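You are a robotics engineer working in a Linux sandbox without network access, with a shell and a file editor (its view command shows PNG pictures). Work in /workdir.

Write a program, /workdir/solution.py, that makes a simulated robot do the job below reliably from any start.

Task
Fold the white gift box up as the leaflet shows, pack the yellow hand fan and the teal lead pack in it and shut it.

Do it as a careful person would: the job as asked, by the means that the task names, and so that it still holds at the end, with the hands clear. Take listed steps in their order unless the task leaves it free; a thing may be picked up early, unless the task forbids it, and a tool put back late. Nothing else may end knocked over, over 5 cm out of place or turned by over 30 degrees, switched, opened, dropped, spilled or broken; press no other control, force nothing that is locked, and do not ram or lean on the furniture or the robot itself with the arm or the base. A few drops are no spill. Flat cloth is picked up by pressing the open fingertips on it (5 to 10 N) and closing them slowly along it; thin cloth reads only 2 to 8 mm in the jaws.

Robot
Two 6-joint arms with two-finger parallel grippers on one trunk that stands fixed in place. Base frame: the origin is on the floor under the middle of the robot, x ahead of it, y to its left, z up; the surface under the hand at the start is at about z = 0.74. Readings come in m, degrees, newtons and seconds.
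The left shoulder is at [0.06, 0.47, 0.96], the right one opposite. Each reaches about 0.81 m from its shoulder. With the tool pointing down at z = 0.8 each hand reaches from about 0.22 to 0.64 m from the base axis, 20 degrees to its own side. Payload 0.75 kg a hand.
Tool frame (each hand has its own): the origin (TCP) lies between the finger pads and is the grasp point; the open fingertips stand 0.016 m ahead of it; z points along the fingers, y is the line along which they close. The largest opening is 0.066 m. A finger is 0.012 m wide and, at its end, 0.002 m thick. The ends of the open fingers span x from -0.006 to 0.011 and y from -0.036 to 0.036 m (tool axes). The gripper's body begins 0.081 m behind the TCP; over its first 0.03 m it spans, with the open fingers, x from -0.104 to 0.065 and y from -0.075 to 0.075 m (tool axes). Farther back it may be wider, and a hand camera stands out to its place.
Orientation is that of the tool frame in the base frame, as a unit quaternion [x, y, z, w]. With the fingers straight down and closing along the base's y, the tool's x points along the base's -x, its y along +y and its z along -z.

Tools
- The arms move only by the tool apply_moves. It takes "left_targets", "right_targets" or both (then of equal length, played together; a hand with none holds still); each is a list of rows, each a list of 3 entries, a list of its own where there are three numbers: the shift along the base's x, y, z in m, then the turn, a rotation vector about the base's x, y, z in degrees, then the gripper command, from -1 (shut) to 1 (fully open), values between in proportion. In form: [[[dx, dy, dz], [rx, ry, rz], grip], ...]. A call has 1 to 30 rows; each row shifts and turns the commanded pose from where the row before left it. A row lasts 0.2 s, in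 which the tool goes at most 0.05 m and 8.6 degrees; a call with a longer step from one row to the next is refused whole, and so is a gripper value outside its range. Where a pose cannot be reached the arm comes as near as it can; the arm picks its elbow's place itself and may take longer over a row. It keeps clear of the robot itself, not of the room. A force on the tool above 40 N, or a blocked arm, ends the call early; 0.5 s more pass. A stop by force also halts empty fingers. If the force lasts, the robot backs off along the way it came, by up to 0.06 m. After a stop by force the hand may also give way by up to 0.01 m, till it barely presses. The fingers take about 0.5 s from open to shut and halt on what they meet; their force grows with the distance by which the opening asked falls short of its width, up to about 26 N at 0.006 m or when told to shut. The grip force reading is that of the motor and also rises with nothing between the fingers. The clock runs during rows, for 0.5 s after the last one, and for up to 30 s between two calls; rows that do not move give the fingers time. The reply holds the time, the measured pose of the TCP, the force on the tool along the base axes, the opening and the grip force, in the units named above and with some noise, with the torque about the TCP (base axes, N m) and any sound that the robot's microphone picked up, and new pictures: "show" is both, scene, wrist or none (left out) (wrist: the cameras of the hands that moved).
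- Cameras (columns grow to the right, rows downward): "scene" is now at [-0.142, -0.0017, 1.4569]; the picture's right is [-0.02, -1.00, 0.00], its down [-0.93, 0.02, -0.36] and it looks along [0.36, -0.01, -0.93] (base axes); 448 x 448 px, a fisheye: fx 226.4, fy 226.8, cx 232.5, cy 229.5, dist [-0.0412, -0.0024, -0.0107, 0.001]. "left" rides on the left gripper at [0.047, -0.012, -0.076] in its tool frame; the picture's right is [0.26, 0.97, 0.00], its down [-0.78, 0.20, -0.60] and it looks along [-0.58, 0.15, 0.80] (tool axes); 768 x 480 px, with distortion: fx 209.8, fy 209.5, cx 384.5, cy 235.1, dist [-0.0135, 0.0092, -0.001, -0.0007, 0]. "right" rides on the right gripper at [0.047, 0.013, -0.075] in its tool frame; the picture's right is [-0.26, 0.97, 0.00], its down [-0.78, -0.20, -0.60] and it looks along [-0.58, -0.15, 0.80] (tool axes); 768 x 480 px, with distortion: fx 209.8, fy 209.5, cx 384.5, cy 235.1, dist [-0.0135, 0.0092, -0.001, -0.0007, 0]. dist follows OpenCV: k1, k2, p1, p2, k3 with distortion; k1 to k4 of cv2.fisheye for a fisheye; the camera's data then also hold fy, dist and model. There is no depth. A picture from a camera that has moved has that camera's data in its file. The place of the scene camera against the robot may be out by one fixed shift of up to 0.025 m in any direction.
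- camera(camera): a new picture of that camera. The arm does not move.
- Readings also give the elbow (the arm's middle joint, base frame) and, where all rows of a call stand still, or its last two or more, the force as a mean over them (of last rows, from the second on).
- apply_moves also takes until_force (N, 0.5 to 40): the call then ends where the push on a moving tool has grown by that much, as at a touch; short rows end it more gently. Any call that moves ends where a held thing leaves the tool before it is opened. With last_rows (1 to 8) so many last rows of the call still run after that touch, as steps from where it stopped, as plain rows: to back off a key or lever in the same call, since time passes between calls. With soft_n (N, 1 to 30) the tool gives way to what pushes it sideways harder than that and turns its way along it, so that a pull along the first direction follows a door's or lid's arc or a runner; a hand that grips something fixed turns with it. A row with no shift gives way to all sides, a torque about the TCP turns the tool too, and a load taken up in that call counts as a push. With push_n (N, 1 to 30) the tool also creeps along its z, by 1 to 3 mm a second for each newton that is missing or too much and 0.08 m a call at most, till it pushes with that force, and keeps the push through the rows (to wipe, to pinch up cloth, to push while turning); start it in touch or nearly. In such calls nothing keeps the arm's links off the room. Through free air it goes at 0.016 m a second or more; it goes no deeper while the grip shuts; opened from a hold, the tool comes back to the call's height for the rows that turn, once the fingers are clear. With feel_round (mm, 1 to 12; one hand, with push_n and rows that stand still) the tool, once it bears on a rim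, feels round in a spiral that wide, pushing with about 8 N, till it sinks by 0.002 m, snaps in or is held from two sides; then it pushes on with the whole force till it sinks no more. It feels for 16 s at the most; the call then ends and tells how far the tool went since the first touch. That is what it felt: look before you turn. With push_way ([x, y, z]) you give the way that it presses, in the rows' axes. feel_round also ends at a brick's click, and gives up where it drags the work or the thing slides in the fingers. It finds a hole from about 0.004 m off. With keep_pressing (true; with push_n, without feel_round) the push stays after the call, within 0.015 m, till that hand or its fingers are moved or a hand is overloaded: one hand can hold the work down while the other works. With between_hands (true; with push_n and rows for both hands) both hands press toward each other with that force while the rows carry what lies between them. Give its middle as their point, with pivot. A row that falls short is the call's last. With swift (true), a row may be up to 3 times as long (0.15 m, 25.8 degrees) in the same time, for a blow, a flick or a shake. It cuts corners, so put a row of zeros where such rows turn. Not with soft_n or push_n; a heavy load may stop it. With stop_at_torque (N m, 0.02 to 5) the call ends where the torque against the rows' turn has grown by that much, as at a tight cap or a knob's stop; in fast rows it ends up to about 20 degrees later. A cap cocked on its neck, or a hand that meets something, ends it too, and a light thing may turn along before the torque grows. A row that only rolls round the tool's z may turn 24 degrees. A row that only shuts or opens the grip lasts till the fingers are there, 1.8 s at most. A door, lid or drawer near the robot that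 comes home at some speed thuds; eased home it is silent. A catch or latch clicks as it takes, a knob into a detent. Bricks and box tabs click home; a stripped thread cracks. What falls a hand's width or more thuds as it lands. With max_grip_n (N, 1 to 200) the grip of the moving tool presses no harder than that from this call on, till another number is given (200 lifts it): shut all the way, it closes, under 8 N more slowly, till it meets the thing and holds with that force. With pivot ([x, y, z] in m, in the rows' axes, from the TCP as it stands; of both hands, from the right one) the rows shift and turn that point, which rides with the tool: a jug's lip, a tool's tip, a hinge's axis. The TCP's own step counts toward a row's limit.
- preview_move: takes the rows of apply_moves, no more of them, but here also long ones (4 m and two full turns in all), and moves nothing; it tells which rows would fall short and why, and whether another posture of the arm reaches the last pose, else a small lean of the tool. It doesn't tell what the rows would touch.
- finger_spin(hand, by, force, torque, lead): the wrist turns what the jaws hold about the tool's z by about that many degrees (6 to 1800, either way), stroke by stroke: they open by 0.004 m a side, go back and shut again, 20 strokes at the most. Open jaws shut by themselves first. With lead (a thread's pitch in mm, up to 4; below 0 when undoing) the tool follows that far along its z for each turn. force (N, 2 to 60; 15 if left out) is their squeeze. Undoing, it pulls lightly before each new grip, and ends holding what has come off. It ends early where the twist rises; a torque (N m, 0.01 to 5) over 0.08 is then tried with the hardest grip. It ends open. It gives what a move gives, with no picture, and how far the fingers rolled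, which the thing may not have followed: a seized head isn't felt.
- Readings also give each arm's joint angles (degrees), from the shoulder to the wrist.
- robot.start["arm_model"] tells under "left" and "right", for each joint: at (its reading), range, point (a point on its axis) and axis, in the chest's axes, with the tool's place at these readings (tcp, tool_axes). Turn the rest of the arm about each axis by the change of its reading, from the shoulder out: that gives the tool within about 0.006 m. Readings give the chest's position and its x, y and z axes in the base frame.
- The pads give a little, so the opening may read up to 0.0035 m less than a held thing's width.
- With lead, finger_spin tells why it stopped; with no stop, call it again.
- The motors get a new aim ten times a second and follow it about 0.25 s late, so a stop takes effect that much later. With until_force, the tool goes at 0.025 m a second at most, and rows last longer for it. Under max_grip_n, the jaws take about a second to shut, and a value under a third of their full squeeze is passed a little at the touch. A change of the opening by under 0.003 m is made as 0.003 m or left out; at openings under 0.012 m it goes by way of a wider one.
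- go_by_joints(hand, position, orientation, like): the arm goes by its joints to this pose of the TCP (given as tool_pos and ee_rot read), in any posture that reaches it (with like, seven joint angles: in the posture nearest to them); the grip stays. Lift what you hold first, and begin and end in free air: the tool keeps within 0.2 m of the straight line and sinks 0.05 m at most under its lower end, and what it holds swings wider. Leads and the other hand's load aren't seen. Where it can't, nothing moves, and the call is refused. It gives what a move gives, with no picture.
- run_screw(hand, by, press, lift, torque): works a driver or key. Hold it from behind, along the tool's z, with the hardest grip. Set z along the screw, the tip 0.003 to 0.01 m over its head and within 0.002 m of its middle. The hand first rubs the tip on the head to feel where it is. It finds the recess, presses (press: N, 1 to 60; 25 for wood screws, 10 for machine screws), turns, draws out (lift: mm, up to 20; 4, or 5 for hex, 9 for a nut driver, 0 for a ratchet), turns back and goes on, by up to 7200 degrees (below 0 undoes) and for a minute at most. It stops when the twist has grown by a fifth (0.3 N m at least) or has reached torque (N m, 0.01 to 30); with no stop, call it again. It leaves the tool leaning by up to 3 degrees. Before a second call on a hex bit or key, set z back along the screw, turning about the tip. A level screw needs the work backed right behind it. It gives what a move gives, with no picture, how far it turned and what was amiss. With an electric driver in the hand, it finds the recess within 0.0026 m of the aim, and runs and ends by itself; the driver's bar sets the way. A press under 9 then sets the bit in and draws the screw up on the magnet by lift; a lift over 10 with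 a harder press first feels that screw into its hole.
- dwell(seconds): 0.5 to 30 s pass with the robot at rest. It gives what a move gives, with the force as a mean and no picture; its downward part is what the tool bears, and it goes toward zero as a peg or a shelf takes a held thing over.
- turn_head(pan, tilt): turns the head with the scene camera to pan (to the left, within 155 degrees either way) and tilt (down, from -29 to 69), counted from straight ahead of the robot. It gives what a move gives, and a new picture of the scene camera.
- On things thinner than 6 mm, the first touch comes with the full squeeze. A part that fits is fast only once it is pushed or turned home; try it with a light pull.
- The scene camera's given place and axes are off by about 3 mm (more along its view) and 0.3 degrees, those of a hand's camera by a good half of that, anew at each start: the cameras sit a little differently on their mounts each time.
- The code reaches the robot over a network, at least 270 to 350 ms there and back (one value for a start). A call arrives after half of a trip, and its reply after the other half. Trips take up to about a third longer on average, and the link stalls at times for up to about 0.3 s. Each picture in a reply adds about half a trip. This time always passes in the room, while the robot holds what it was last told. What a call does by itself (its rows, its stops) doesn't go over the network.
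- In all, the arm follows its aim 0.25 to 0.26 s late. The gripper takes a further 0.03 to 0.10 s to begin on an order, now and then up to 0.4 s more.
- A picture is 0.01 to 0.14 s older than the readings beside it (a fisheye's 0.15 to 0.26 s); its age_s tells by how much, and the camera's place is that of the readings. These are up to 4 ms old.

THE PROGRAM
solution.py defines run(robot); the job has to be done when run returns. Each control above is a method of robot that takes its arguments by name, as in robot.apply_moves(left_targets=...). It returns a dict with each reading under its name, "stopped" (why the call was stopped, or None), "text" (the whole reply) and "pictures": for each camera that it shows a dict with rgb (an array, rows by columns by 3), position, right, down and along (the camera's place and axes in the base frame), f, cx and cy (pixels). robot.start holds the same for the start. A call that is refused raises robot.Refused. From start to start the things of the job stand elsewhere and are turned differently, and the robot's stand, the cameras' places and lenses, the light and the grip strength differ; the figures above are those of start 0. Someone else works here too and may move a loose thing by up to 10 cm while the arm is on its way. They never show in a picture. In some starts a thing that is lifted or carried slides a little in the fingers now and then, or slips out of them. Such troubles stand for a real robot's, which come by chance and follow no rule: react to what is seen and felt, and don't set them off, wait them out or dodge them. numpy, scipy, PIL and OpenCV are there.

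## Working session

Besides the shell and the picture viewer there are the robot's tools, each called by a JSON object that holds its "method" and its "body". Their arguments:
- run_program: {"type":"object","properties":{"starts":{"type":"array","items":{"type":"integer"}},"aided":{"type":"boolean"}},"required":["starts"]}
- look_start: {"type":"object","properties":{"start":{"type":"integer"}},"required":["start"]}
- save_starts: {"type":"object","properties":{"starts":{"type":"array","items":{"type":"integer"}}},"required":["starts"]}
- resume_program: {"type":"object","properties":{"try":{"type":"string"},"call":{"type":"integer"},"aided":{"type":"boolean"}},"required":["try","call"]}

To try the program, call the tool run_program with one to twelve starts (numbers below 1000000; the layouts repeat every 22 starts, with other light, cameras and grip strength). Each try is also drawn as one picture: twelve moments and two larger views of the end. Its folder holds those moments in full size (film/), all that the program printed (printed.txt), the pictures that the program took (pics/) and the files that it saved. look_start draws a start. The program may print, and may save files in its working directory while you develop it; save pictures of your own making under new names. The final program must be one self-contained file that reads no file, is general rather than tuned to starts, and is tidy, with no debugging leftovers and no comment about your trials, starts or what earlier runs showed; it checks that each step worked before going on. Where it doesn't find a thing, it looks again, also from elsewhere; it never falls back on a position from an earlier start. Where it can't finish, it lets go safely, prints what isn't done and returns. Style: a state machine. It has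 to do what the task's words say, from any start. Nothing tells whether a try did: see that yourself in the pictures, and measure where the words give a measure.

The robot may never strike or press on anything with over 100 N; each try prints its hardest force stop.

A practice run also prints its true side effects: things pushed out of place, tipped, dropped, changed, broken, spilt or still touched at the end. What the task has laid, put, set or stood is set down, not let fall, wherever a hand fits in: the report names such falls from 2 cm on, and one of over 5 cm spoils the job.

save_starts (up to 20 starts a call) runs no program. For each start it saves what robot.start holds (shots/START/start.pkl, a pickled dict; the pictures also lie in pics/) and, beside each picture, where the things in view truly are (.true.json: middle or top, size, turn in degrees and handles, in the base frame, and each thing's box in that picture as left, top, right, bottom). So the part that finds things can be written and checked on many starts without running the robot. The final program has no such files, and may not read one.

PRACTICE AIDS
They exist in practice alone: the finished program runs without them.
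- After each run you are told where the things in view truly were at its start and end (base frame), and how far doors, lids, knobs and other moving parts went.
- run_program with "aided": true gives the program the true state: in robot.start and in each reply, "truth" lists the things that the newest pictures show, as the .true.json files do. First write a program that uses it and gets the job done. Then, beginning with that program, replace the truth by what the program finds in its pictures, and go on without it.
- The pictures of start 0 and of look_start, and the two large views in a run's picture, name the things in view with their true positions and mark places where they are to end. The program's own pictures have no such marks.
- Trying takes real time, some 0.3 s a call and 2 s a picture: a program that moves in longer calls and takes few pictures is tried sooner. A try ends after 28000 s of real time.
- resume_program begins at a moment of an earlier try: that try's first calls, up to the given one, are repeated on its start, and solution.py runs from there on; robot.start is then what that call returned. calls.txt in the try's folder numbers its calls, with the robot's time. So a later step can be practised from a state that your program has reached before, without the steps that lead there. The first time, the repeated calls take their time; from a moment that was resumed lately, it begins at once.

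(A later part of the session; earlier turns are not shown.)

View /workdir/v.png

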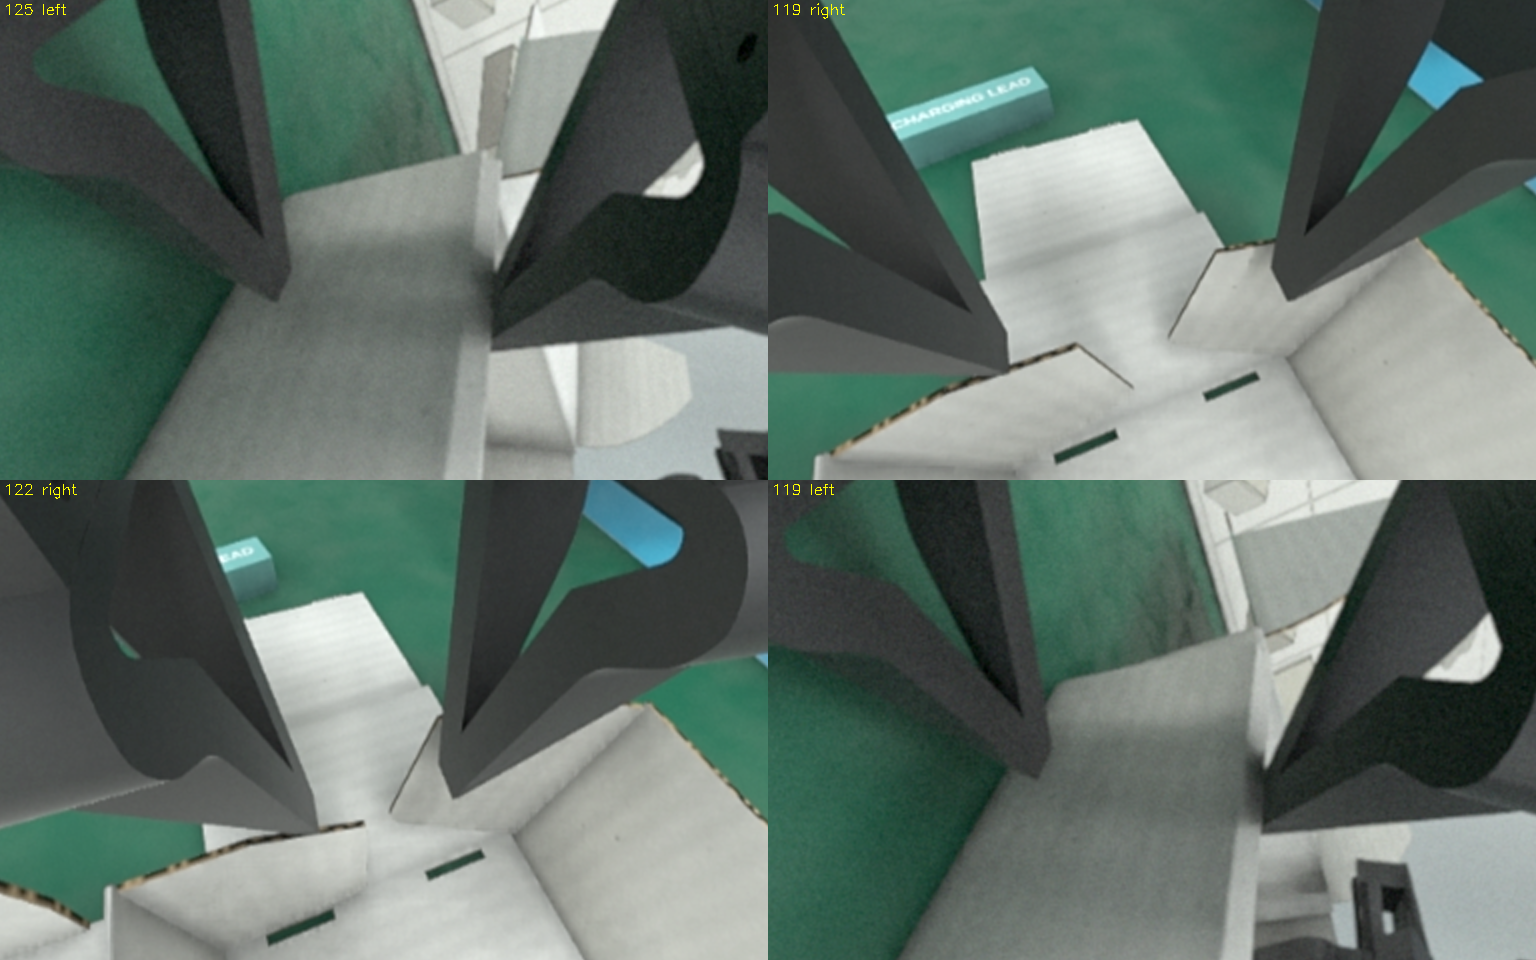

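```bash
cd /workdir; ls; ls dev; cat mr; wc -l dev/*.py
```

```text
__pycache__
all_left.png
all_scene.png
dev
geo.py
mk
mr
pics
runs
shots
solution.py
start0
tab.py
v.png
an1.py
an2.py
an3.py
an4.py
an5.py
an6.py
an7.py
an8.py
b1.py
b2.py
b3.py
dbg.py
dry.py
e1.py
e2.py
e3.py
e4.py
e5.py
e6.py
kin.py
lg.py
mot0.py
mot1.py
ov.py
p1_arm.py
p2_box.py
p3_see.py
p4_move.py
p5_hands.py
p6_job.py
sheet.py
st.py
state.py
t1.py
t2.py
t3.py
viewer.py
vis.py
x0.py
x1.py
x2.py
x3.py
x4.py
x5.py
#!/bin/bash
# mr BODY [RUN CALL] : build with the debug harness, optionally from a saved moment
cd /workdir/dev; ST=""
if [ -n "$2" ]; then python3 state.py $2 $3; ST=st.py; fi
../mk p[1-9]_*.py $ST dbg.py $1.py
    10 dev/an1.py
    36 dev/an2.py
    42 dev/an3.py
    15 dev/an4.py
    17 dev/an5.py
    18 dev/an6.py
    19 dev/an7.py
    21 dev/an8.py
     3 dev/b1.py
     7 dev/b2.py
    21 dev/b3.py
    65 dev/dbg.py
    54 dev/dry.py
    19 dev/e1.py
    19 dev/e2.py
    26 dev/e3.py
    11 dev/e4.py
    10 dev/e5.py
    33 dev/e6.py
    30 dev/kin.py
    10 dev/lg.py
    49 dev/mot0.py
    72 dev/mot1.py
    18 dev/ov.py
   121 dev/p1_arm.py
   118 dev/p2_box.py
   237 dev/p3_see.py
   140 dev/p4_move.py
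   121 dev/p5_hands.py
   174 dev/p6_job.py
    16 dev/sheet.py
     1 dev/st.py
     4 dev/state.py
    14 dev/t1.py
    10 dev/t2.py
     6 dev/t3.py
    73 dev/viewer.py
    24 dev/vis.py
    52 dev/x0.py
    32 dev/x1.py
    47 dev/x2.py
    18 dev/x3.py
    45 dev/x4.py
    20 dev/x5.py
  1898 total
```

```bash
cd /workdir; cat dev/p1_arm.py dev/p2_box.py dev/p4_move.py
```

```text
"""Fold the white gift box, pack the hand fan and the lead pack in it, and shut it."""
from functools import partial

import cv2
import numpy as np
from scipy.spatial.transform import Rotation

# ---------------------------------------------------------------- geometry and kinematics
# Lengths are in mm and angles in degrees throughout; only the robot's own calls use metres.

HANDS = ('left', 'right')
SIDE = {'left': 1, 'right': -1}
OTHER = {'left': 'right', 'right': 'left'}
TABLE = 740.0
UP = np.array([0.0, 0.0, 1.0])
TIP = np.array([2.5, 0.0, 16.0])            # middle of the shut fingertips in the tool frame
UPPER_ARM = np.array([59.55, 0.0, 300.0])
FOREARM, WRIST = 300.0, 199.8
JOINT_MIN = np.array([-175, -104, 14, -175, -105, -175])
JOINT_MAX = np.array([175, 70, 178, 175, 126, 175])


def sin(a):
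    return np.sin(np.radians(a))


def cos(a):
    return np.cos(np.radians(a))


def atan2(y, x):
    return np.degrees(np.arctan2(y, x))


def wrap(a):
    return (a + 180) % 360 - 180


def unit(v):
    v = np.asarray(v, float)
    return v / (np.linalg.norm(v, axis=-1, keepdims=True) + 1e-12)


def rot_x(a):
    return np.array([[1, 0, 0], [0, cos(a), -sin(a)], [0, sin(a), cos(a)]])


def rot_y(a):
    return np.array([[cos(a), 0, sin(a)], [0, 1, 0], [-sin(a), 0, cos(a)]])


def rot_z(a):
    return np.array([[cos(a), -sin(a), 0], [sin(a), cos(a), 0], [0, 0, 1]])


def to_matrix(v):
    return Rotation.from_rotvec(v, degrees=True).as_matrix()


def to_vector(R):
    return Rotation.from_matrix(R).as_rotvec(degrees=True)


def tool_axes(along, closing):
    """Tool orientation with the fingers along one direction and closing as near as can be along another."""
    z = unit(along)
    y = unit(closing - z * np.dot(closing, z))
    return np.array([np.cross(y, z), y, z]).T


def shoulder(hand):
    return np.array([60.0, 470.0 * SIDE[hand], 960.0])


def chain(hand, q):
    """Elbow, wrist, tool orientation and the six joint axes."""
    s = SIDE[hand]
    waist = rot_z(-s * q[0])
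    upper = waist @ rot_y(q[1])
    fore = upper @ rot_y(q[2])
    rolled = fore @ rot_z(-s * q[3])
    R = rolled @ rot_y(q[4]) @ rot_z(-s * q[5])
    elbow = shoulder(hand) + upper @ UPPER_ARM
    axes = [-s * UP, waist[:, 1], waist[:, 1], -s * fore[:, 2], rolled[:, 1], -s * R[:, 2]]
    return elbow, elbow + fore[:, 2] * FOREARM, R, axes


def forward(hand, q):
    _, wrist, R, _ = chain(hand, q)
    return wrist + R[:, 2] * WRIST, R


def inverse(hand, p, R, near=None):
    """Joint angles for a TCP pose, with the wrist bent as at `near` or else down; None if it is out of reach."""
    s = SIDE[hand]
    w = p - R[:, 2] * WRIST - shoulder(hand)
    upper, offset = np.linalg.norm(UPPER_ARM), atan2(UPPER_ARM[0], UPPER_ARM[2])
    c = (w @ w - upper ** 2 - FOREARM ** 2) / (2 * upper * FOREARM)
    if abs(c) > 1:
        return None
    bend, waist = np.degrees(np.arccos(c)), atan2(w[1], w[0])
    lift = atan2(np.hypot(w[0], w[1]), w[2]) - atan2(FOREARM * sin(bend), upper + FOREARM * c) - offset
    M = (rot_z(waist) @ rot_y(lift + bend + offset)).T @ R
    pitch = np.degrees(np.arccos(np.clip(M[2, 2], -1, 1)))
    roll, spin = -s * atan2(M[1, 2], M[0, 2]), -s * atan2(M[2, 1], -M[2, 0])
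    arm = [-s * waist, lift, bend + offset]
    postures = [np.array(arm + [roll, pitch, spin]), np.array(arm + [wrap(roll + 180), -pitch, wrap(spin + 180)])]
    return postures[0] if near is None else min(postures, key=lambda q: np.abs(q - near).sum())


def motor_aim(hand, q, lean):
    """The aim under which the soft joints come to rest at q; lean (-1 to 1) is the way each one last turned."""
    elbow, wrist, R, axes = chain(hand, q)
    origins = [shoulder(hand)] * 2 + [elbow] + [wrist] * 3
    weights = (((origins[0] + elbow) / 2, 7.8, 2), ((elbow + wrist) / 2, 7.8, 3), (wrist + R[:, 2] * 80, 8.8, 6))
    load = np.array([sum(axes[j] @ np.cross(at - origins[j], -UP) * n for at, n, upto in weights if j < upto)
                     for j in range(6)]) / 1000
    friction = np.array([0.11, 0.15 + 0.14 * abs(load[1]), 0.33, 0.13, 0.23, 0.18])
    return q + friction * lean - load * [0, 0.19, 0.13, 0.6, 0.3, 0]


# ---------------------------------------------------------------- the box
# Box frame: origin under the middle of the floor, x toward the lid, y to the left.

CARD = 1.5
HALF_W, HALF_L, HEIGHT = 53.5, 118.2, 75.0


def _panels():
    """name -> (parent, point on the hinge, way the flat panel runs from the hinge, outline)."""
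    def both(half):
        return half + [(x, -y) for x, y in half[::-1]]

    ear = [(126.5, 116), (124.5, 139), (112.5, 164), (58, 164), (55.3, 160), (55.3, 116)]
    wing = [(229, 110), (204, 175.5), (175, 175.5), (158, 165), (146, 152), (136, 137), (131, 123), (129.5, 110)]
    panels = {
        'floor': (None, (0, 0), (0, 0), both([(-53.5, 118.2), (53.5, 118.2)])),
        'front': ('floor', (-53.5, 0), (-1, 0), both([(-128.5, 116), (-53.5, 116)])),
        'back': ('floor', (53.5, 0), (1, 0), both([(53.5, 116), (128.5, 116)])),
        'lid': ('back', (128.5, 0), (1, 0), both([(128.5, 110), (233, 110)])),
        'flap': ('lid', (233, 0), (1, 0), both([(233, 106.5), (281, 106.5), (296, 100), (302.5, 85)])),
    }
    for hand, s in SIDE.items():
        for name, parent, y, outline in (
                ('front ear', 'front', 116, [(-x, y) for x, y in ear]),
                ('back ear', 'back', 116, ear),
                ('wing', 'lid', 110, wing),
                ('outer', 'floor', 118.2, [(-54, 118.2), (-54, 193.3), (54, 193.3), (54, 118.2)]),
                ('top', hand + ' outer', 193.3, [(-51.5, 193.3), (-51.5, 198), (51.5, 198), (51.5, 193.3)]),
                ('inner', hand + ' top', 198, [(-51, 198), (-48.5, 271.5), (48.5, 271.5), (51, 198)])):
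            panels[hand + ' ' + name] = (parent, (0, s * y), (0, s), [(x, s * y) for x, y in outline])
    return {name: (parent, np.array([*hinge, 0.0]), np.array([*out, 0.0]), np.array(outline, float))
            for name, (parent, hinge, out, outline) in panels.items()}


PANELS = _panels()
NAMES = list(PANELS)
FOLDS = NAMES[1:]


def _edge_samples():
    """Points along the panels' edges: panel number, place, outward direction and whether it is a cut edge."""
    rows = []
    for i, (parent, hinge, out, outline) in enumerate(PANELS.values()):
        children = [p for p in PANELS.values() if p[0] == NAMES[i]]
        for a, b in zip(outline, np.roll(outline, -1, axis=0)):
            length = np.linalg.norm(b - a)
            normal = unit([b[1] - a[1], a[0] - b[0]])
            normal *= np.sign(normal @ (a - outline.mean(0)))
            if length < 10:
                continue
            for t in np.arange(3, length - 2, 5) / length:
                at = a + t * (b - a)
                crease = any(abs((at - h[:2]) @ o[:2]) < 0.5 and o.any() for _, h, o, _ in children + [PANELS[NAMES[i]]])
                notch = at[0] < -128 and abs(at[1]) < 12
                tab = abs(at[1]) > 271 and 17 < abs(at[0]) < 39
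                if not notch and not tab:
                    rows.append((i, *at, *normal, not crease))
    rows = np.array(rows)
    flat = np.zeros((len(rows), 1))
    return rows[:, 0].astype(int), np.c_[rows[:, 1:3], flat], np.c_[rows[:, 3:5], flat], rows[:, 5] > 0


EDGE_PANEL, EDGE_AT, EDGE_OUT, EDGE_CUT = _edge_samples()


def lineage(name):
    return [name] + lineage(PANELS[name][0]) if name else []


CARRIES = np.array([[fold in lineage(name) for fold in FOLDS] for name in NAMES])


class Box:
    """Where the box lies (x, y, yaw) and how far each crease is folded."""

    def __init__(self, place, folds=None):
        self.place = np.array(place, float)
        self.folds = dict(folds or dict.fromkeys(FOLDS, 0.0))

    def copy(self):
        return Box(self.place, self.folds)

    @property
    def axes(self):
        return rot_z(self.place[2])

    def point(self, x, y, z):
        return self.axes @ [x, y, z] + [self.place[0], self.place[1], TABLE]

    def local(self, p):
        return (p - self.point(0, 0, 0)) @ self.axes

    def frames(self):
        """name -> (R, t) that takes a point of the flat blank's middle plane to the room."""
        frames = {'floor': (self.axes, self.point(0, 0, CARD / 2))}
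        for name in FOLDS:
            parent, hinge, out, _ = PANELS[name]
            R, t = frames[parent]
            turn = (rot_y(-out[0] * self.folds[name]) if out[0] else rot_x(out[1] * self.folds[name]))
            frames[name] = (R @ turn, t + R @ (hinge - turn @ hinge))
        return frames


def first_hit(frames, origin, through):
    """How far each ray from origin goes till it meets card, as a share of the way to its point `through`."""
    nearest = np.full(len(through), np.inf)
    for name, (R, t) in frames.items():
        start, way = (origin - t) @ R, (through - origin) @ R
        share = -start[2] / np.where(np.abs(way[:, 2]) < 1e-9, 1e-9, way[:, 2])
        at = start[:2] + share[:, None] * way[:, :2]
        outline = PANELS[name][3]
        side = np.roll(outline, -1, axis=0) - outline
        cross = side[:, 0] * (at[:, 1:] - outline[:, 1]) - side[:, 1] * (at[:, :1] - outline[:, 0])
        inside = ((cross >= 0).all(1) | (cross <= 0).all(1)) & (share > 0)
        nearest = np.where(inside, np.minimum(nearest, share), nearest)
    return nearest


# ---------------------------------------------------------------- moving

class Trouble(Exception):
    """A step did not go as it should."""


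class Pose:
    """Middle of the fingertips, tool axes, opening of the jaws, and the force that the tips are to exert."""

    def __init__(self, tip, axes, gap=0.0, force=(0, 0, 0)):
        self.tip, self.axes, self.gap, self.force = np.array(tip, float), axes, gap, np.array(force, float)

    def but(self, by=(0, 0, 0), **changes):
        pose = Pose(**{**vars(self), **changes})
        pose.tip = pose.tip + by
        return pose

    def toward(self, goal, share):
        turn = to_matrix(to_vector(goal.axes @ self.axes.T) * share)
        return Pose(self.tip + (goal.tip - self.tip) * share, turn @ self.axes,
                    self.gap + (goal.gap - self.gap) * share, self.force + (goal.force - self.force) * share)

    def joints(self, hand, near=None):
        return inverse(hand, self.tip - self.axes @ TIP, self.axes, near)


def levers(hand, q):
    """Torque about each joint (N m) for each newton at the fingertips."""
    elbow, wrist, R, axes = chain(hand, q)
    tip = wrist + R @ (TIP + [0, 0, WRIST])
    return np.cross(axes, tip - np.array([shoulder(hand)] * 2 + [elbow] + [wrist] * 3)) / 1000


class Arms:
    """Moves the fingertips to true poses, allowing for the soft joints and the errors of their readings."""

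    STIFFNESS = np.radians([43, 265, 227, 10, 37, 10])      # N m a degree
    FRICTION = np.array([0.1, 4.6, 1.3, 0.04, 0.15, 0.04])  # N m

    def __init__(self, robot):
        self.robot, self.reply, self.sight = robot, robot.start, Sight()
        self.aim, self.goal, self.lean = {}, {}, {}
        self.trim = {hand: np.zeros(6) for hand in HANDS}
        for hand in HANDS:
            self.take_over(hand, self.gap(hand))

    def call(self, control, **arguments):
        reply = getattr(self.robot, control)(**arguments)
        self.reply = {**self.reply, 'pictures': {}, **reply}
        return self.reply

    def read_pose(self, hand):
        return np.array(self.reply[hand + '_tool_pos']) * 1000, Rotation.from_quat(self.reply[hand + '_ee_rot']).as_matrix()

    def offsets(self, hand):
        return self.sight.error[hand][:6]

    def joints(self, hand):
        q = joint_readings(self.reply, hand)
        exact = inverse(hand, *self.read_pose(hand), q)
        return (q if exact is None or np.abs(exact - q).max() > 2 else exact) + self.offsets(hand)

    def gap(self, hand):
        return self.reply[hand + '_width'] * 1000

    def pose(self, hand):
        p, R = forward(hand, self.joints(hand))
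        return Pose(p + R @ TIP, R, self.gap(hand))

    def felt(self, hand):
        """The force that the fingertips exert, from how far the joints have given way."""
        q = self.joints(hand) - self.offsets(hand)
        aim = inverse(hand, *self.aim[hand], q)
        torque = (aim - self.trim[hand] - motor_aim(hand, q, self.lean[hand])) * self.STIFFNESS
        return np.linalg.lstsq(levers(hand, q) / self.FRICTION[:, None], torque / self.FRICTION, rcond=None)[0]

    def take_over(self, hand, gap):
        self.aim[hand], self.goal[hand], self.lean[hand] = self.read_pose(hand), self.pose(hand).but(gap=gap), np.zeros(6)

    def jump(self, hand, pose):
        """Goes to a pose in free air by the joints."""
        q = pose.joints(hand)
        p, R = forward(hand, q - self.offsets(hand))
        self.call('go_by_joints', hand=hand, position=(p / 1000).tolist(), orientation=Rotation.from_matrix(R).as_quat().tolist())
        self.take_over(hand, self.goal[hand].gap)
        self.aim[hand] = (p, R)

    def _row(self, hand, pose, q):
        """The row that takes the aim on to pose, and the joints there."""
        after = pose.joints(hand, q)
        if after is None:
            raise Trouble(f'the {hand} hand cannot reach {pose.tip.round()}')
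        self.lean[hand] = np.clip(self.lean[hand] + (after - q) / 0.04, -1, 1)
        aim = motor_aim(hand, after - self.offsets(hand), self.lean[hand]) + self.trim[hand]
        p, R = forward(hand, aim + levers(hand, after) @ pose.force / self.STIFFNESS)
        shift, turn = p - self.aim[hand][0], to_vector(R @ self.aim[hand][1].T)
        share = min(1, 49 / (np.linalg.norm(shift) + 1e-9), 8.5 / (np.linalg.norm(turn) + 1e-9))
        self.aim[hand] = (self.aim[hand][0] + shift * share, to_matrix(turn * share) @ self.aim[hand][1])
        return [(shift * share / 1000).tolist(), (turn * share).tolist(), float(np.clip(pose.gap / 33 - 1, -1, 1))], after

    def move(self, paths, step=30, turn=7, rest=0, show='none', **options):
        """Takes each hand in paths through its poses, by at most step mm and turn degrees in 0.2 s."""
        paths = {hand: path if isinstance(path, list) else [path] for hand, path in paths.items()}
        rows = {hand: [] for hand in paths}
        q = {hand: self.goal[hand].joints(hand, self.joints(hand)) for hand in paths}
        for i in range(max(map(len, paths.values()))):
            legs = {hand: (self.goal[hand], path[min(i, len(path) - 1)]) for hand, path in paths.items()}
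            count = 1 + int(max(max(np.linalg.norm(b.tip - a.tip) / step, np.linalg.norm(b.force - a.force) / 4,
                                    np.linalg.norm(to_vector(b.axes @ a.axes.T)) / turn) for a, b in legs.values()) - 1e-6)
            for hand, (a, b) in legs.items():
                for k in range(1, count + 1):
                    row, q[hand] = self._row(hand, a.toward(b, k / count), q[hand])
                    rows[hand].append(row)
                self.goal[hand] = b
        for hand in paths:
            rows[hand] += [[[0, 0, 0], [0, 0, 0], rows[hand][-1][2]]] * rest
        total = len(rows[hand])
        for first in range(0, total, 30):
            targets = {hand + '_targets': rows[hand][first:first + 30] for hand in paths}
            self.call('apply_moves', show=show if first + 30 >= total else 'none', **targets, **options)
            if self.reply['stopped'] or 'out of reach' in self.reply['text']:
                for hand in paths:
                    self.take_over(hand, self.goal[hand].gap)
                return False
        return True

    def settle(self, *hands):
        """In free air: learns what the joints fall short by, and makes up for it from now on."""
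        for hand in hands:
            q = self.joints(hand)
            self.trim[hand] = self.trim[hand] + 0.7 * (self.goal[hand].joints(hand, q) - q)

    def view(self, camera):
        if camera not in self.reply['pictures']:
            self.call('camera', camera=camera)
        view = View(camera, self.reply)
        view.locate(self.sight.error[camera])
        return view
```

```bash
cd /workdir; cat dev/p5_hands.py dev/p6_job.py
```

```text
# ---------------------------------------------------------------- working on the box
# Places and directions are given in the box's frame for the left hand, and mirrored for the right.

X, Y = np.array([1.0, 0.0, 0.0]), np.array([0.0, 1.0, 0.0])
OPEN = 66.0


def lean(inward=0, ahead=0):
    """The way the fingers point: down, but turned toward the other hand and toward the lid."""
    return rot_x(-inward) @ rot_y(-ahead) @ -UP


def arc(hinge, out, angle, radius):
    """The point at that radius on a panel that lay along `out` and has been folded up by angle."""
    return hinge + (out * cos(angle) + UP * sin(angle)) * radius


def stretched(hand, pose):
    q = pose.joints(hand)
    return q is None or q[2] < 34 or q[1] > 66


class Hands(Arms):
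    """Poses and small moves at the box."""

    def __init__(self, robot):
        super().__init__(robot)
        self.box = None
        self.headroom = 120.0

    def mirror(self, hand):
        return self.box.axes * [1, SIDE[hand], 1]

    def local(self, hand, point):
        return self.box.local(point) * [1, SIDE[hand], 1]

    def at(self, hand, point, along=-UP, closing=Y, gap=0, finger=0, force=(0, 0, 0), frame=None):
        """A pose with the point between the fingertips, or at the one on the side `finger` (1 or -1) of closing."""
        R, origin = frame or (self.box.axes, self.box.point(0, 0, 0))
        M = R * [1, SIDE[hand], 1]
        axes = tool_axes(M @ along, M @ closing * SIDE[hand])
        return Pose(origin + M @ point - axes[:, 1] * SIDE[hand] * finger * gap / 2, axes, gap, self.mirror(hand) @ force)

    def overhead(self, hand, pose):
        """The pose raised over everything on the table, and drawn in as far as the arm needs."""
        pose = pose.but(tip=[*pose.tip[:2], max(pose.tip[2], TABLE + self.headroom)], force=(0, 0, 0))
        while stretched(hand, pose):
            pose = pose.but(unit(shoulder(hand) - pose.tip) * [8, 8, 0])
        return pose

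    def travel(self, goals, **options):
        """Takes each hand up, across by its joints, and down to its goal."""
        paths = {}
        for hand, goal in goals.items():
            ends = [self.overhead(hand, pose) for pose in (self.goal[hand], goal)]
            a, b = (pose.joints(hand) for pose in ends)
            paths[hand] = [ends[0]]
            for share in np.linspace(0, 1, 5)[1:]:
                p, R = forward(hand, a + (b - a) * share)
                paths[hand].append(self.overhead(hand, Pose(p + R @ TIP, R, goal.gap)))
            paths[hand].append(goal)
        self.sure(self.move(paths, step=45, turn=8.3, **options))

    def sure(self, moved):
        if not moved:
            raise Trouble('a move was stopped: ' + str(self.reply['stopped']))

    def aside(self, hand):
        """A pose out of the other hand's way, with the box in the camera's view."""
        return self.at(hand, [10, 200, self.headroom + 20], lean(10), Y - 0.15 * X, OPEN)

    def hold(self, hand, x, y, along, closing=Y, brace=(0, 0, 0)):
        """Presses the box on the table with the shut fingertips; brace is a side force against the other hand's."""
        pose = self.at(hand, [x, y, CARD + 1.5], along, closing)
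        while stretched(hand, pose):
            pose = pose.but(axes=to_matrix(2 * unit(np.cross(UP, shoulder(hand) - pose.tip))) @ pose.axes)
        self.travel({hand: pose.but(8 * UP)})
        self.settle(hand)
        self.sure(self.move({hand: [pose, pose.but(force=-13 * UP), pose.but(force=self.mirror(hand) @ brace - 13 * UP)]}, step=4))

    def let_go(self, hand):
        """Lifts a hand that holds the box down and takes it aside."""
        pose = self.pose(hand).but(gap=self.goal[hand].gap)
        self.sure(self.move({hand: [pose, pose.but(15 * UP), self.overhead(hand, pose)]}))
        self.travel({hand: self.aside(hand)}, rest=1, show='wrist')

    def scoop(self, hand, hinge, out, length, tilt=8):
        """Lifts a flat panel by its edge with the pad of one open finger, and pinches it upright.

        Gives a maker of poses for that finger on the panel's arc. A try that slips leaves the edge a
        little raised, which gives the next one a better purchase."""
        def finger(angle, radius, push=0, down=0, gap=OPEN, tilt=tilt):
            force = -arc(0, out, angle, push) - down * UP
            return self.at(hand, arc(centre, out, angle, radius), -arc(0, out, 90 - tilt, 1), out, gap, 1, force)

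        for _ in range(4):
            centre = np.array([*hinge, 0.0])
            self.travel({hand: finger(0, length + 3.5).but(8 * UP)})
            self.settle(hand)
            self.sure(self.move({hand: [finger(0, length + 3.5), finger(0, length + 3.5, down=2.5), finger(0, length, 4, 2)]}, step=4, rest=2))
            pose = self.pose(hand)
            touch = self.local(hand, pose.tip + pose.axes[:, 1] * SIDE[hand] * OPEN / 2) - centre
            self.note('edge', touch)
            centre = centre + touch @ UP * UP + np.clip(touch @ out - length, -2, 2) * out
            self.sure(self.move({hand: [finger(0, length, 3.5, 1)] + [finger(angle, length, 3) for angle in (0, 3, 15, 27, 39, 51, 63)]}))
            self.sure(self.move({hand: [finger(72, length - 4), finger(80, length - 24), finger(82, length - 26)]}, step=8, rest=1))
            self.sure(self.move({hand: finger(87, length - 24, gap=0, tilt=3)}, step=10, rest=3))
            if self.gap(hand) > 0.4:
                return finger
            self.note('MISSED')
        raise Trouble(f'the {hand} hand could not lift a panel off the table')

    def look(self, cameras, doubt=None, place=(20, 20, 8)):
        """Fits the box's place, and the folds named in doubt, to new pictures."""
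        views = [self.view(camera) for camera in cameras]
        return self.sight.fit(views, self.box, (25, 15, 8, 4, 3), place, doubt)

    def note(self, *what):
        pass


# ---------------------------------------------------------------- the job

FLIP = {'back': 1, 'front': -1}
TWIST = {'back': 157, 'front': 133}
WORK_X = 390.0      # the box stands this far ahead, so that the front wall clears the robot's trunk


class Job(Hands):

    def survey(self):
        for hand in HANDS:
            self.jump(hand, Pose([330, SIDE[hand] * 330, 960], rot_z(-SIDE[hand] * 45) @ tool_axes(-UP, Y), OPEN))
        self.call('turn_head', pan=0, tilt=62)
        views = [self.view('scene')]
        self.box = find_blank(views[0])
        middle = np.clip(self.box.place[1], -60, 60)
        for x, y, z, inward, ahead, spin in ((330, 200, 900, 0, 0, 80), (420, 130, 880, 35, 20, 40),
                                             (380, 130, 860, 10, -10, 0), (310, 130, 850, 30, 0, 50)):
            self.move({hand: Pose([x, middle + s * y, z], rot_x(-s * inward) @ rot_y(-ahead) @ rot_z(-s * spin) @ tool_axes(-UP, Y), OPEN)
                       for hand, s in SIDE.items()}, rest=1, show='wrist')
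            views += [self.view(hand) for hand in HANDS]
        for hand in HANDS:
            own = [view for view in views if view.name == hand]
            self.sight.fingertips[hand] = (own[0], fingertip_pixels(own))
        self.sight.fit(views, self.box, (40, 30, 20, 12, 6, 3, 3), learn=True)
        for hand in HANDS:
            self.goal[hand] = self.pose(hand).but(gap=OPEN)

    def crease_wing(self, hand):
        """Scoops a wing off the table and irons it onto the lid, so that it stands up by itself."""
        finger = self.scoop(hand, (190, 110), Y, 65.5)
        self.sure(self.move({hand: [finger(88, 42, gap=30)] + [finger(angle, 42, gap=36) for angle in (100, 120, 140, 158)] + [finger(172, 42, down=3, gap=36)]}, step=12, rest=1))
        self.sure(self.move({hand: [finger(*at, gap=50) for at in ((150, 46), (125, 62), (105, 85), (85, 105))]}, step=20, rest=2, show='wrist'))
        self.box.folds[hand + ' wing'] = 92

    def wing_grip(self, hand, back=0, lid=0, wing=88, gap=0, out=0, force=(0, 0, 0), place=None):
        """The pose that holds a wing, with the back wall at one angle and the lid at another to the table."""
        box = Box(self.box.place if place is None else place, {**self.box.folds, 'back': back, 'lid': lid - back, hand + ' wing': wing})
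        along = -X * sin(6) - Y * cos(6)
        self.shape = box
        return self.at(hand, [181, 135, 0] - along * out, along, -UP, gap, 0, force, box.frames()[hand + ' wing'])

    def pinch_wing(self, hand, back=0, lid=0):
        self.travel({hand: self.wing_grip(hand, back, lid, 88, 50, 55)})
        self.sure(self.move({hand: [self.wing_grip(hand, back, lid, 88, 50), self.wing_grip(hand, back, lid)]}, step=15, rest=3))
        if self.gap(hand) < 0.4:
            raise Trouble(f'the {hand} wing is not in the jaws')

    def release_wing(self, hand, back=0, lid=0):
        self.sure(self.move({hand: [self.wing_grip(hand, back, lid, 88, 40), self.wing_grip(hand, back, lid, 88, 40, 45)]}, step=15))

    def carry(self, hand, place, back=0, lid=0):
        places = [self.box.place + (np.array(place) - self.box.place) * share for share in np.linspace(0, 1, 5)]
        self.sure(self.move({hand: [self.wing_grip(hand, back, lid, place=p) for p in places]}, step=10, turn=3, rest=1))
        self.box.place = places[-1]

    def wings(self):
        hand = 'left' if self.box.place[2] > 0 else 'right'
        other = self.far = OTHER[hand]
        self.travel({hand: self.aside(hand)})
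        self.hold(other, 70, 30, lean(28, 12))
        self.crease_wing(hand)
        self.pinch_wing(hand)
        self.let_go(other)
        self.carry(hand, [290, 0, 0])
        self.release_wing(hand)
        self.look([other])
        self.hold(hand, 70, 30, lean(24, 12))
        self.crease_wing(other)

    def back_wall(self):
        hand, other = self.far, OTHER[self.far]

        def grip(back, lid, wing, bend=0, press=0):
            force = (UP * cos(back) - X * sin(back)) * bend - arc(0, X, back, press)
            return self.wing_grip(hand, back, lid, wing, force=force)

        def presser(back, lid):
            return self.at(other, arc(arc(np.array([HALF_W, 70, CARD + 2]), X, back, HEIGHT), X, lid, 12), lean(14))

        self.pinch_wing(hand)
        self.hold(other, -6, 25, lean(14))
        for p in [grip(20, 20, 70, 1), grip(45, 42, 45, 1), grip(65, 45, 35, 1.5), grip(45, 5, 35), grip(45, -5, 40),
                  grip(70, 0, 50, 2, 2), grip(92, 5, 60, 2.5, 2), grip(106, 10, 70, 2.5, 2)]:
            self.sure(self.move({hand: p}, step=8, turn=4, rest=1, show='wrist'))
        self.sure(self.move({other: [self.pose(other).but(gap=0), presser(150, 26).but(95 * UP)]}))
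        self.sure(self.move({hand: [grip(130, 18, 80, 2, 1), grip(150, 26, 88, 2.5)]}, step=8, turn=4))
        self.sure(self.move({other: presser(150, 26).but(4 * UP)}, rest=1, show='wrist'))
        for down in (6, 12, 18):
            self.sure(self.move({hand: grip(164, 31, 88, 1), other: presser(164, 31).but(force=-down * UP)}, step=6, rest=2, show='wrist'))
        self.sure(self.move({hand: grip(155, 28, 88, 2), other: presser(150, 26).but(20 * UP)}))
        self.travel({other: self.aside(other)})
        self.sure(self.move({hand: [grip(145, 22, 88, 1.8), grip(120, 12, 88, 1), grip(88, 3, 88)]}, step=10, rest=1))
        self.carry(hand, [WORK_X + 8, 0, 0], 82, 3)
        self.sure(self.move({hand: grip(86, 3, 88)}, step=10, rest=1))
        self.release_wing(hand, 86, 3)
        self.headroom = 175
        self.travel({hand: self.aside(hand) for hand in HANDS}, rest=1, show='wrist')
        self.box.folds.update({'back': 85, 'lid': -80, 'left back ear': -22, 'right back ear': -22})
        self.look(HANDS, {'back': 8, 'lid': 8, 'left wing': 8, 'right wing': 8, 'left back ear': 10, 'right back ear': 10})

    def front_wall(self):
        hand, other = 'right', 'left'
        self.hold(other, 40, 36, lean(10, 2), -X, -2 * X)
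        self.scoop(hand, (-53.5, 55), -X, 75, tilt=5)

        def pusher(angle, y=76, radius=56, down=0):
            self.shape = Box(self.box.place, {**self.box.folds, 'front': min(angle, 165)})
            point = arc(np.array([-53.5, y, 0]), -X, angle, radius) - arc(0, -X, angle + 90, 2)
            return self.at(hand, point, lean(8, 12), -X, 30, 1, -down * UP)

        self.sure(self.move({hand: [pusher(86, 55), pusher(86)] + [pusher(angle) for angle in (100, 120, 140, 155)] + [pusher(166, down=7)]}, step=10, rest=1, show='wrist'))
        for down in (12, 18):
            self.sure(self.move({hand: pusher(166, down=down)}, rest=2, show='wrist'))
        self.sure(self.move({hand: [pusher(145), pusher(120), pusher(95), pusher(85, radius=95)]}, step=12))
        self.box.folds.update({'front': 84, 'left front ear': -25, 'right front ear': -25})
        self.travel({hand: self.aside(hand)}, rest=1, show='wrist')
        self.let_go(other)
        self.look(HANDS, {'front': 8, 'back': 8, 'lid': 8, **{f'{h} {w} ear': 10 for h in HANDS for w in ('front', 'back')}})

    def ears(self, wall):
        """Pinches both ears of a wall from above and twists them in."""
        s = 1 if wall == 'back' else -1
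        slant, rest = self.box.folds[wall], 0.59 * (TWIST[wall] - 12)

        def grip(hand, ear, slant=88, gap=0, out=0):
            self.shape = Box(self.box.place, {**self.box.folds, wall: slant, f'{hand} {wall} ear': ear})
            along = -s * X * cos(12) - Y * sin(12)
            point = np.array([s * (HALF_W + 49), 149, 0]) + s * X * out
            return self.at(hand, point, along, -UP * FLIP[wall], gap, frame=self.shape.frames()[f'{hand} {wall} ear'])

        start = {hand: self.box.folds[f'{hand} {wall} ear'] for hand in HANDS}
        self.travel({hand: grip(hand, start[hand], slant, 36, 45) for hand in HANDS})
        self.settle(*HANDS)
        self.sure(self.move({hand: [grip(hand, start[hand], slant, 36), grip(hand, start[hand], slant)] for hand in HANDS}, step=12, rest=3))
        if min(map(self.gap, HANDS)) < 0.4:
            raise Trouble(f'an ear of the {wall} wall is not in the jaws')
        self.sure(self.move({hand: [grip(hand, ear) for ear in np.linspace(start[hand], 80, 8)[1:]] for hand in HANDS}, rest=1, show='wrist'))
        for hand in HANDS:
            self.sure(self.move({hand: [grip(hand, ear) for ear in np.linspace(80, TWIST[wall], 5)[1:]]}, rest=1, show='wrist'))
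            self.sure(self.move({hand: [grip(hand, ear) for ear in np.linspace(TWIST[wall], rest, 4)[1:]]}))
        self.sure(self.move({hand: [grip(hand, rest, gap=22), grip(hand, rest, gap=22, out=45)] for hand in HANDS}, step=15, rest=1))
        self.travel({hand: self.aside(hand) for hand in HANDS}, rest=1, show='wrist')
        self.box.folds.update({f'{hand} {wall} ear': rest for hand in HANDS})
        self.look(HANDS, {'front': 8, 'back': 8, 'lid': 8, **{f'{h} {w} ear': 10 for h in HANDS for w in ('front', 'back')}})

    def side_grip(self, hand, outer, inner, gap=0, radius=50, tool=None, finger=0, off=0, pull=0):
        """A pose at the inner side wall, with both halves at these angles to the table."""
        top = (outer + inner) / 2
        self.shape = Box(self.box.place, {**self.box.folds, hand + ' outer': outer, hand + ' top': top - outer, hand + ' inner': inner - top})
        point = arc(arc(arc(np.array([0, HALF_L, CARD / 2]), Y, outer, 75.1), Y, top, 4.7), Y, inner, radius) - arc(0, Y, inner + 90, off)
        tool = inner if tool is None else tool
        return self.at(hand, point, X * sin(8) - arc(0, Y, tool, 1), -arc(0, Y, tool + 90, 1), gap, finger, arc(0, Y, inner, pull))

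    def raise_side(self, hand):
        """Raises a side wall by its inner half."""
        grip = partial(self.side_grip, hand)
        self.hold(OTHER[hand], 0, 45, lean(10), -X, -1.5 * Y)
        self.scoop(hand, (0, 198), Y, 73.5, tilt=5)
        for outer, inner in ((20, 90), (50, 95), (88, 105)):
            self.sure(self.move({hand: grip(outer, inner)}, step=10, turn=4, rest=1, show='wrist'))
        self.sure(self.move({hand: [grip(65, 96), grip(42, 86)]}, step=10, turn=4, rest=1))
        self.sure(self.move({hand: [grip(42, 86, 30), grip(42, 86, 30, 95), grip(42, 86, OPEN, 95, 45, -1, 40), grip(42, 86, OPEN, 48, 45, -1, 30)]},
                            step=15, rest=2, show='wrist'))

    def roll_side(self, hand):
        """Rolls the inner half over the ears into the box."""
        grip = partial(self.side_grip, hand)
        self.sure(self.move({hand: grip(42, 86, OPEN, 18, 45, -1, 20)}, step=10))
        for outer, inner, tool, gap, radius, pull in ((60, 103, 45, 66, 15, 0), (88, 132, 48, 66, 13, 0), (90, 155, 52, 58, 18, 1.5),
                                                      (90, 180, 58, 46, 24, 1.5), (90, 205, 68, 42, 31, 1.5), (90, 228, 80, 36, 38, 1.5),
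                                                      (90, 250, 88, 25, 45, 1.5), (90, 263, 90, 14, 50, 1.5), (90, 270, 90, 7, 53, 1.5)):
            self.sure(self.move({hand: grip(outer, inner, gap, radius, tool, -1, 1, pull)}, step=6, turn=4, rest=1, show='wrist'))
```

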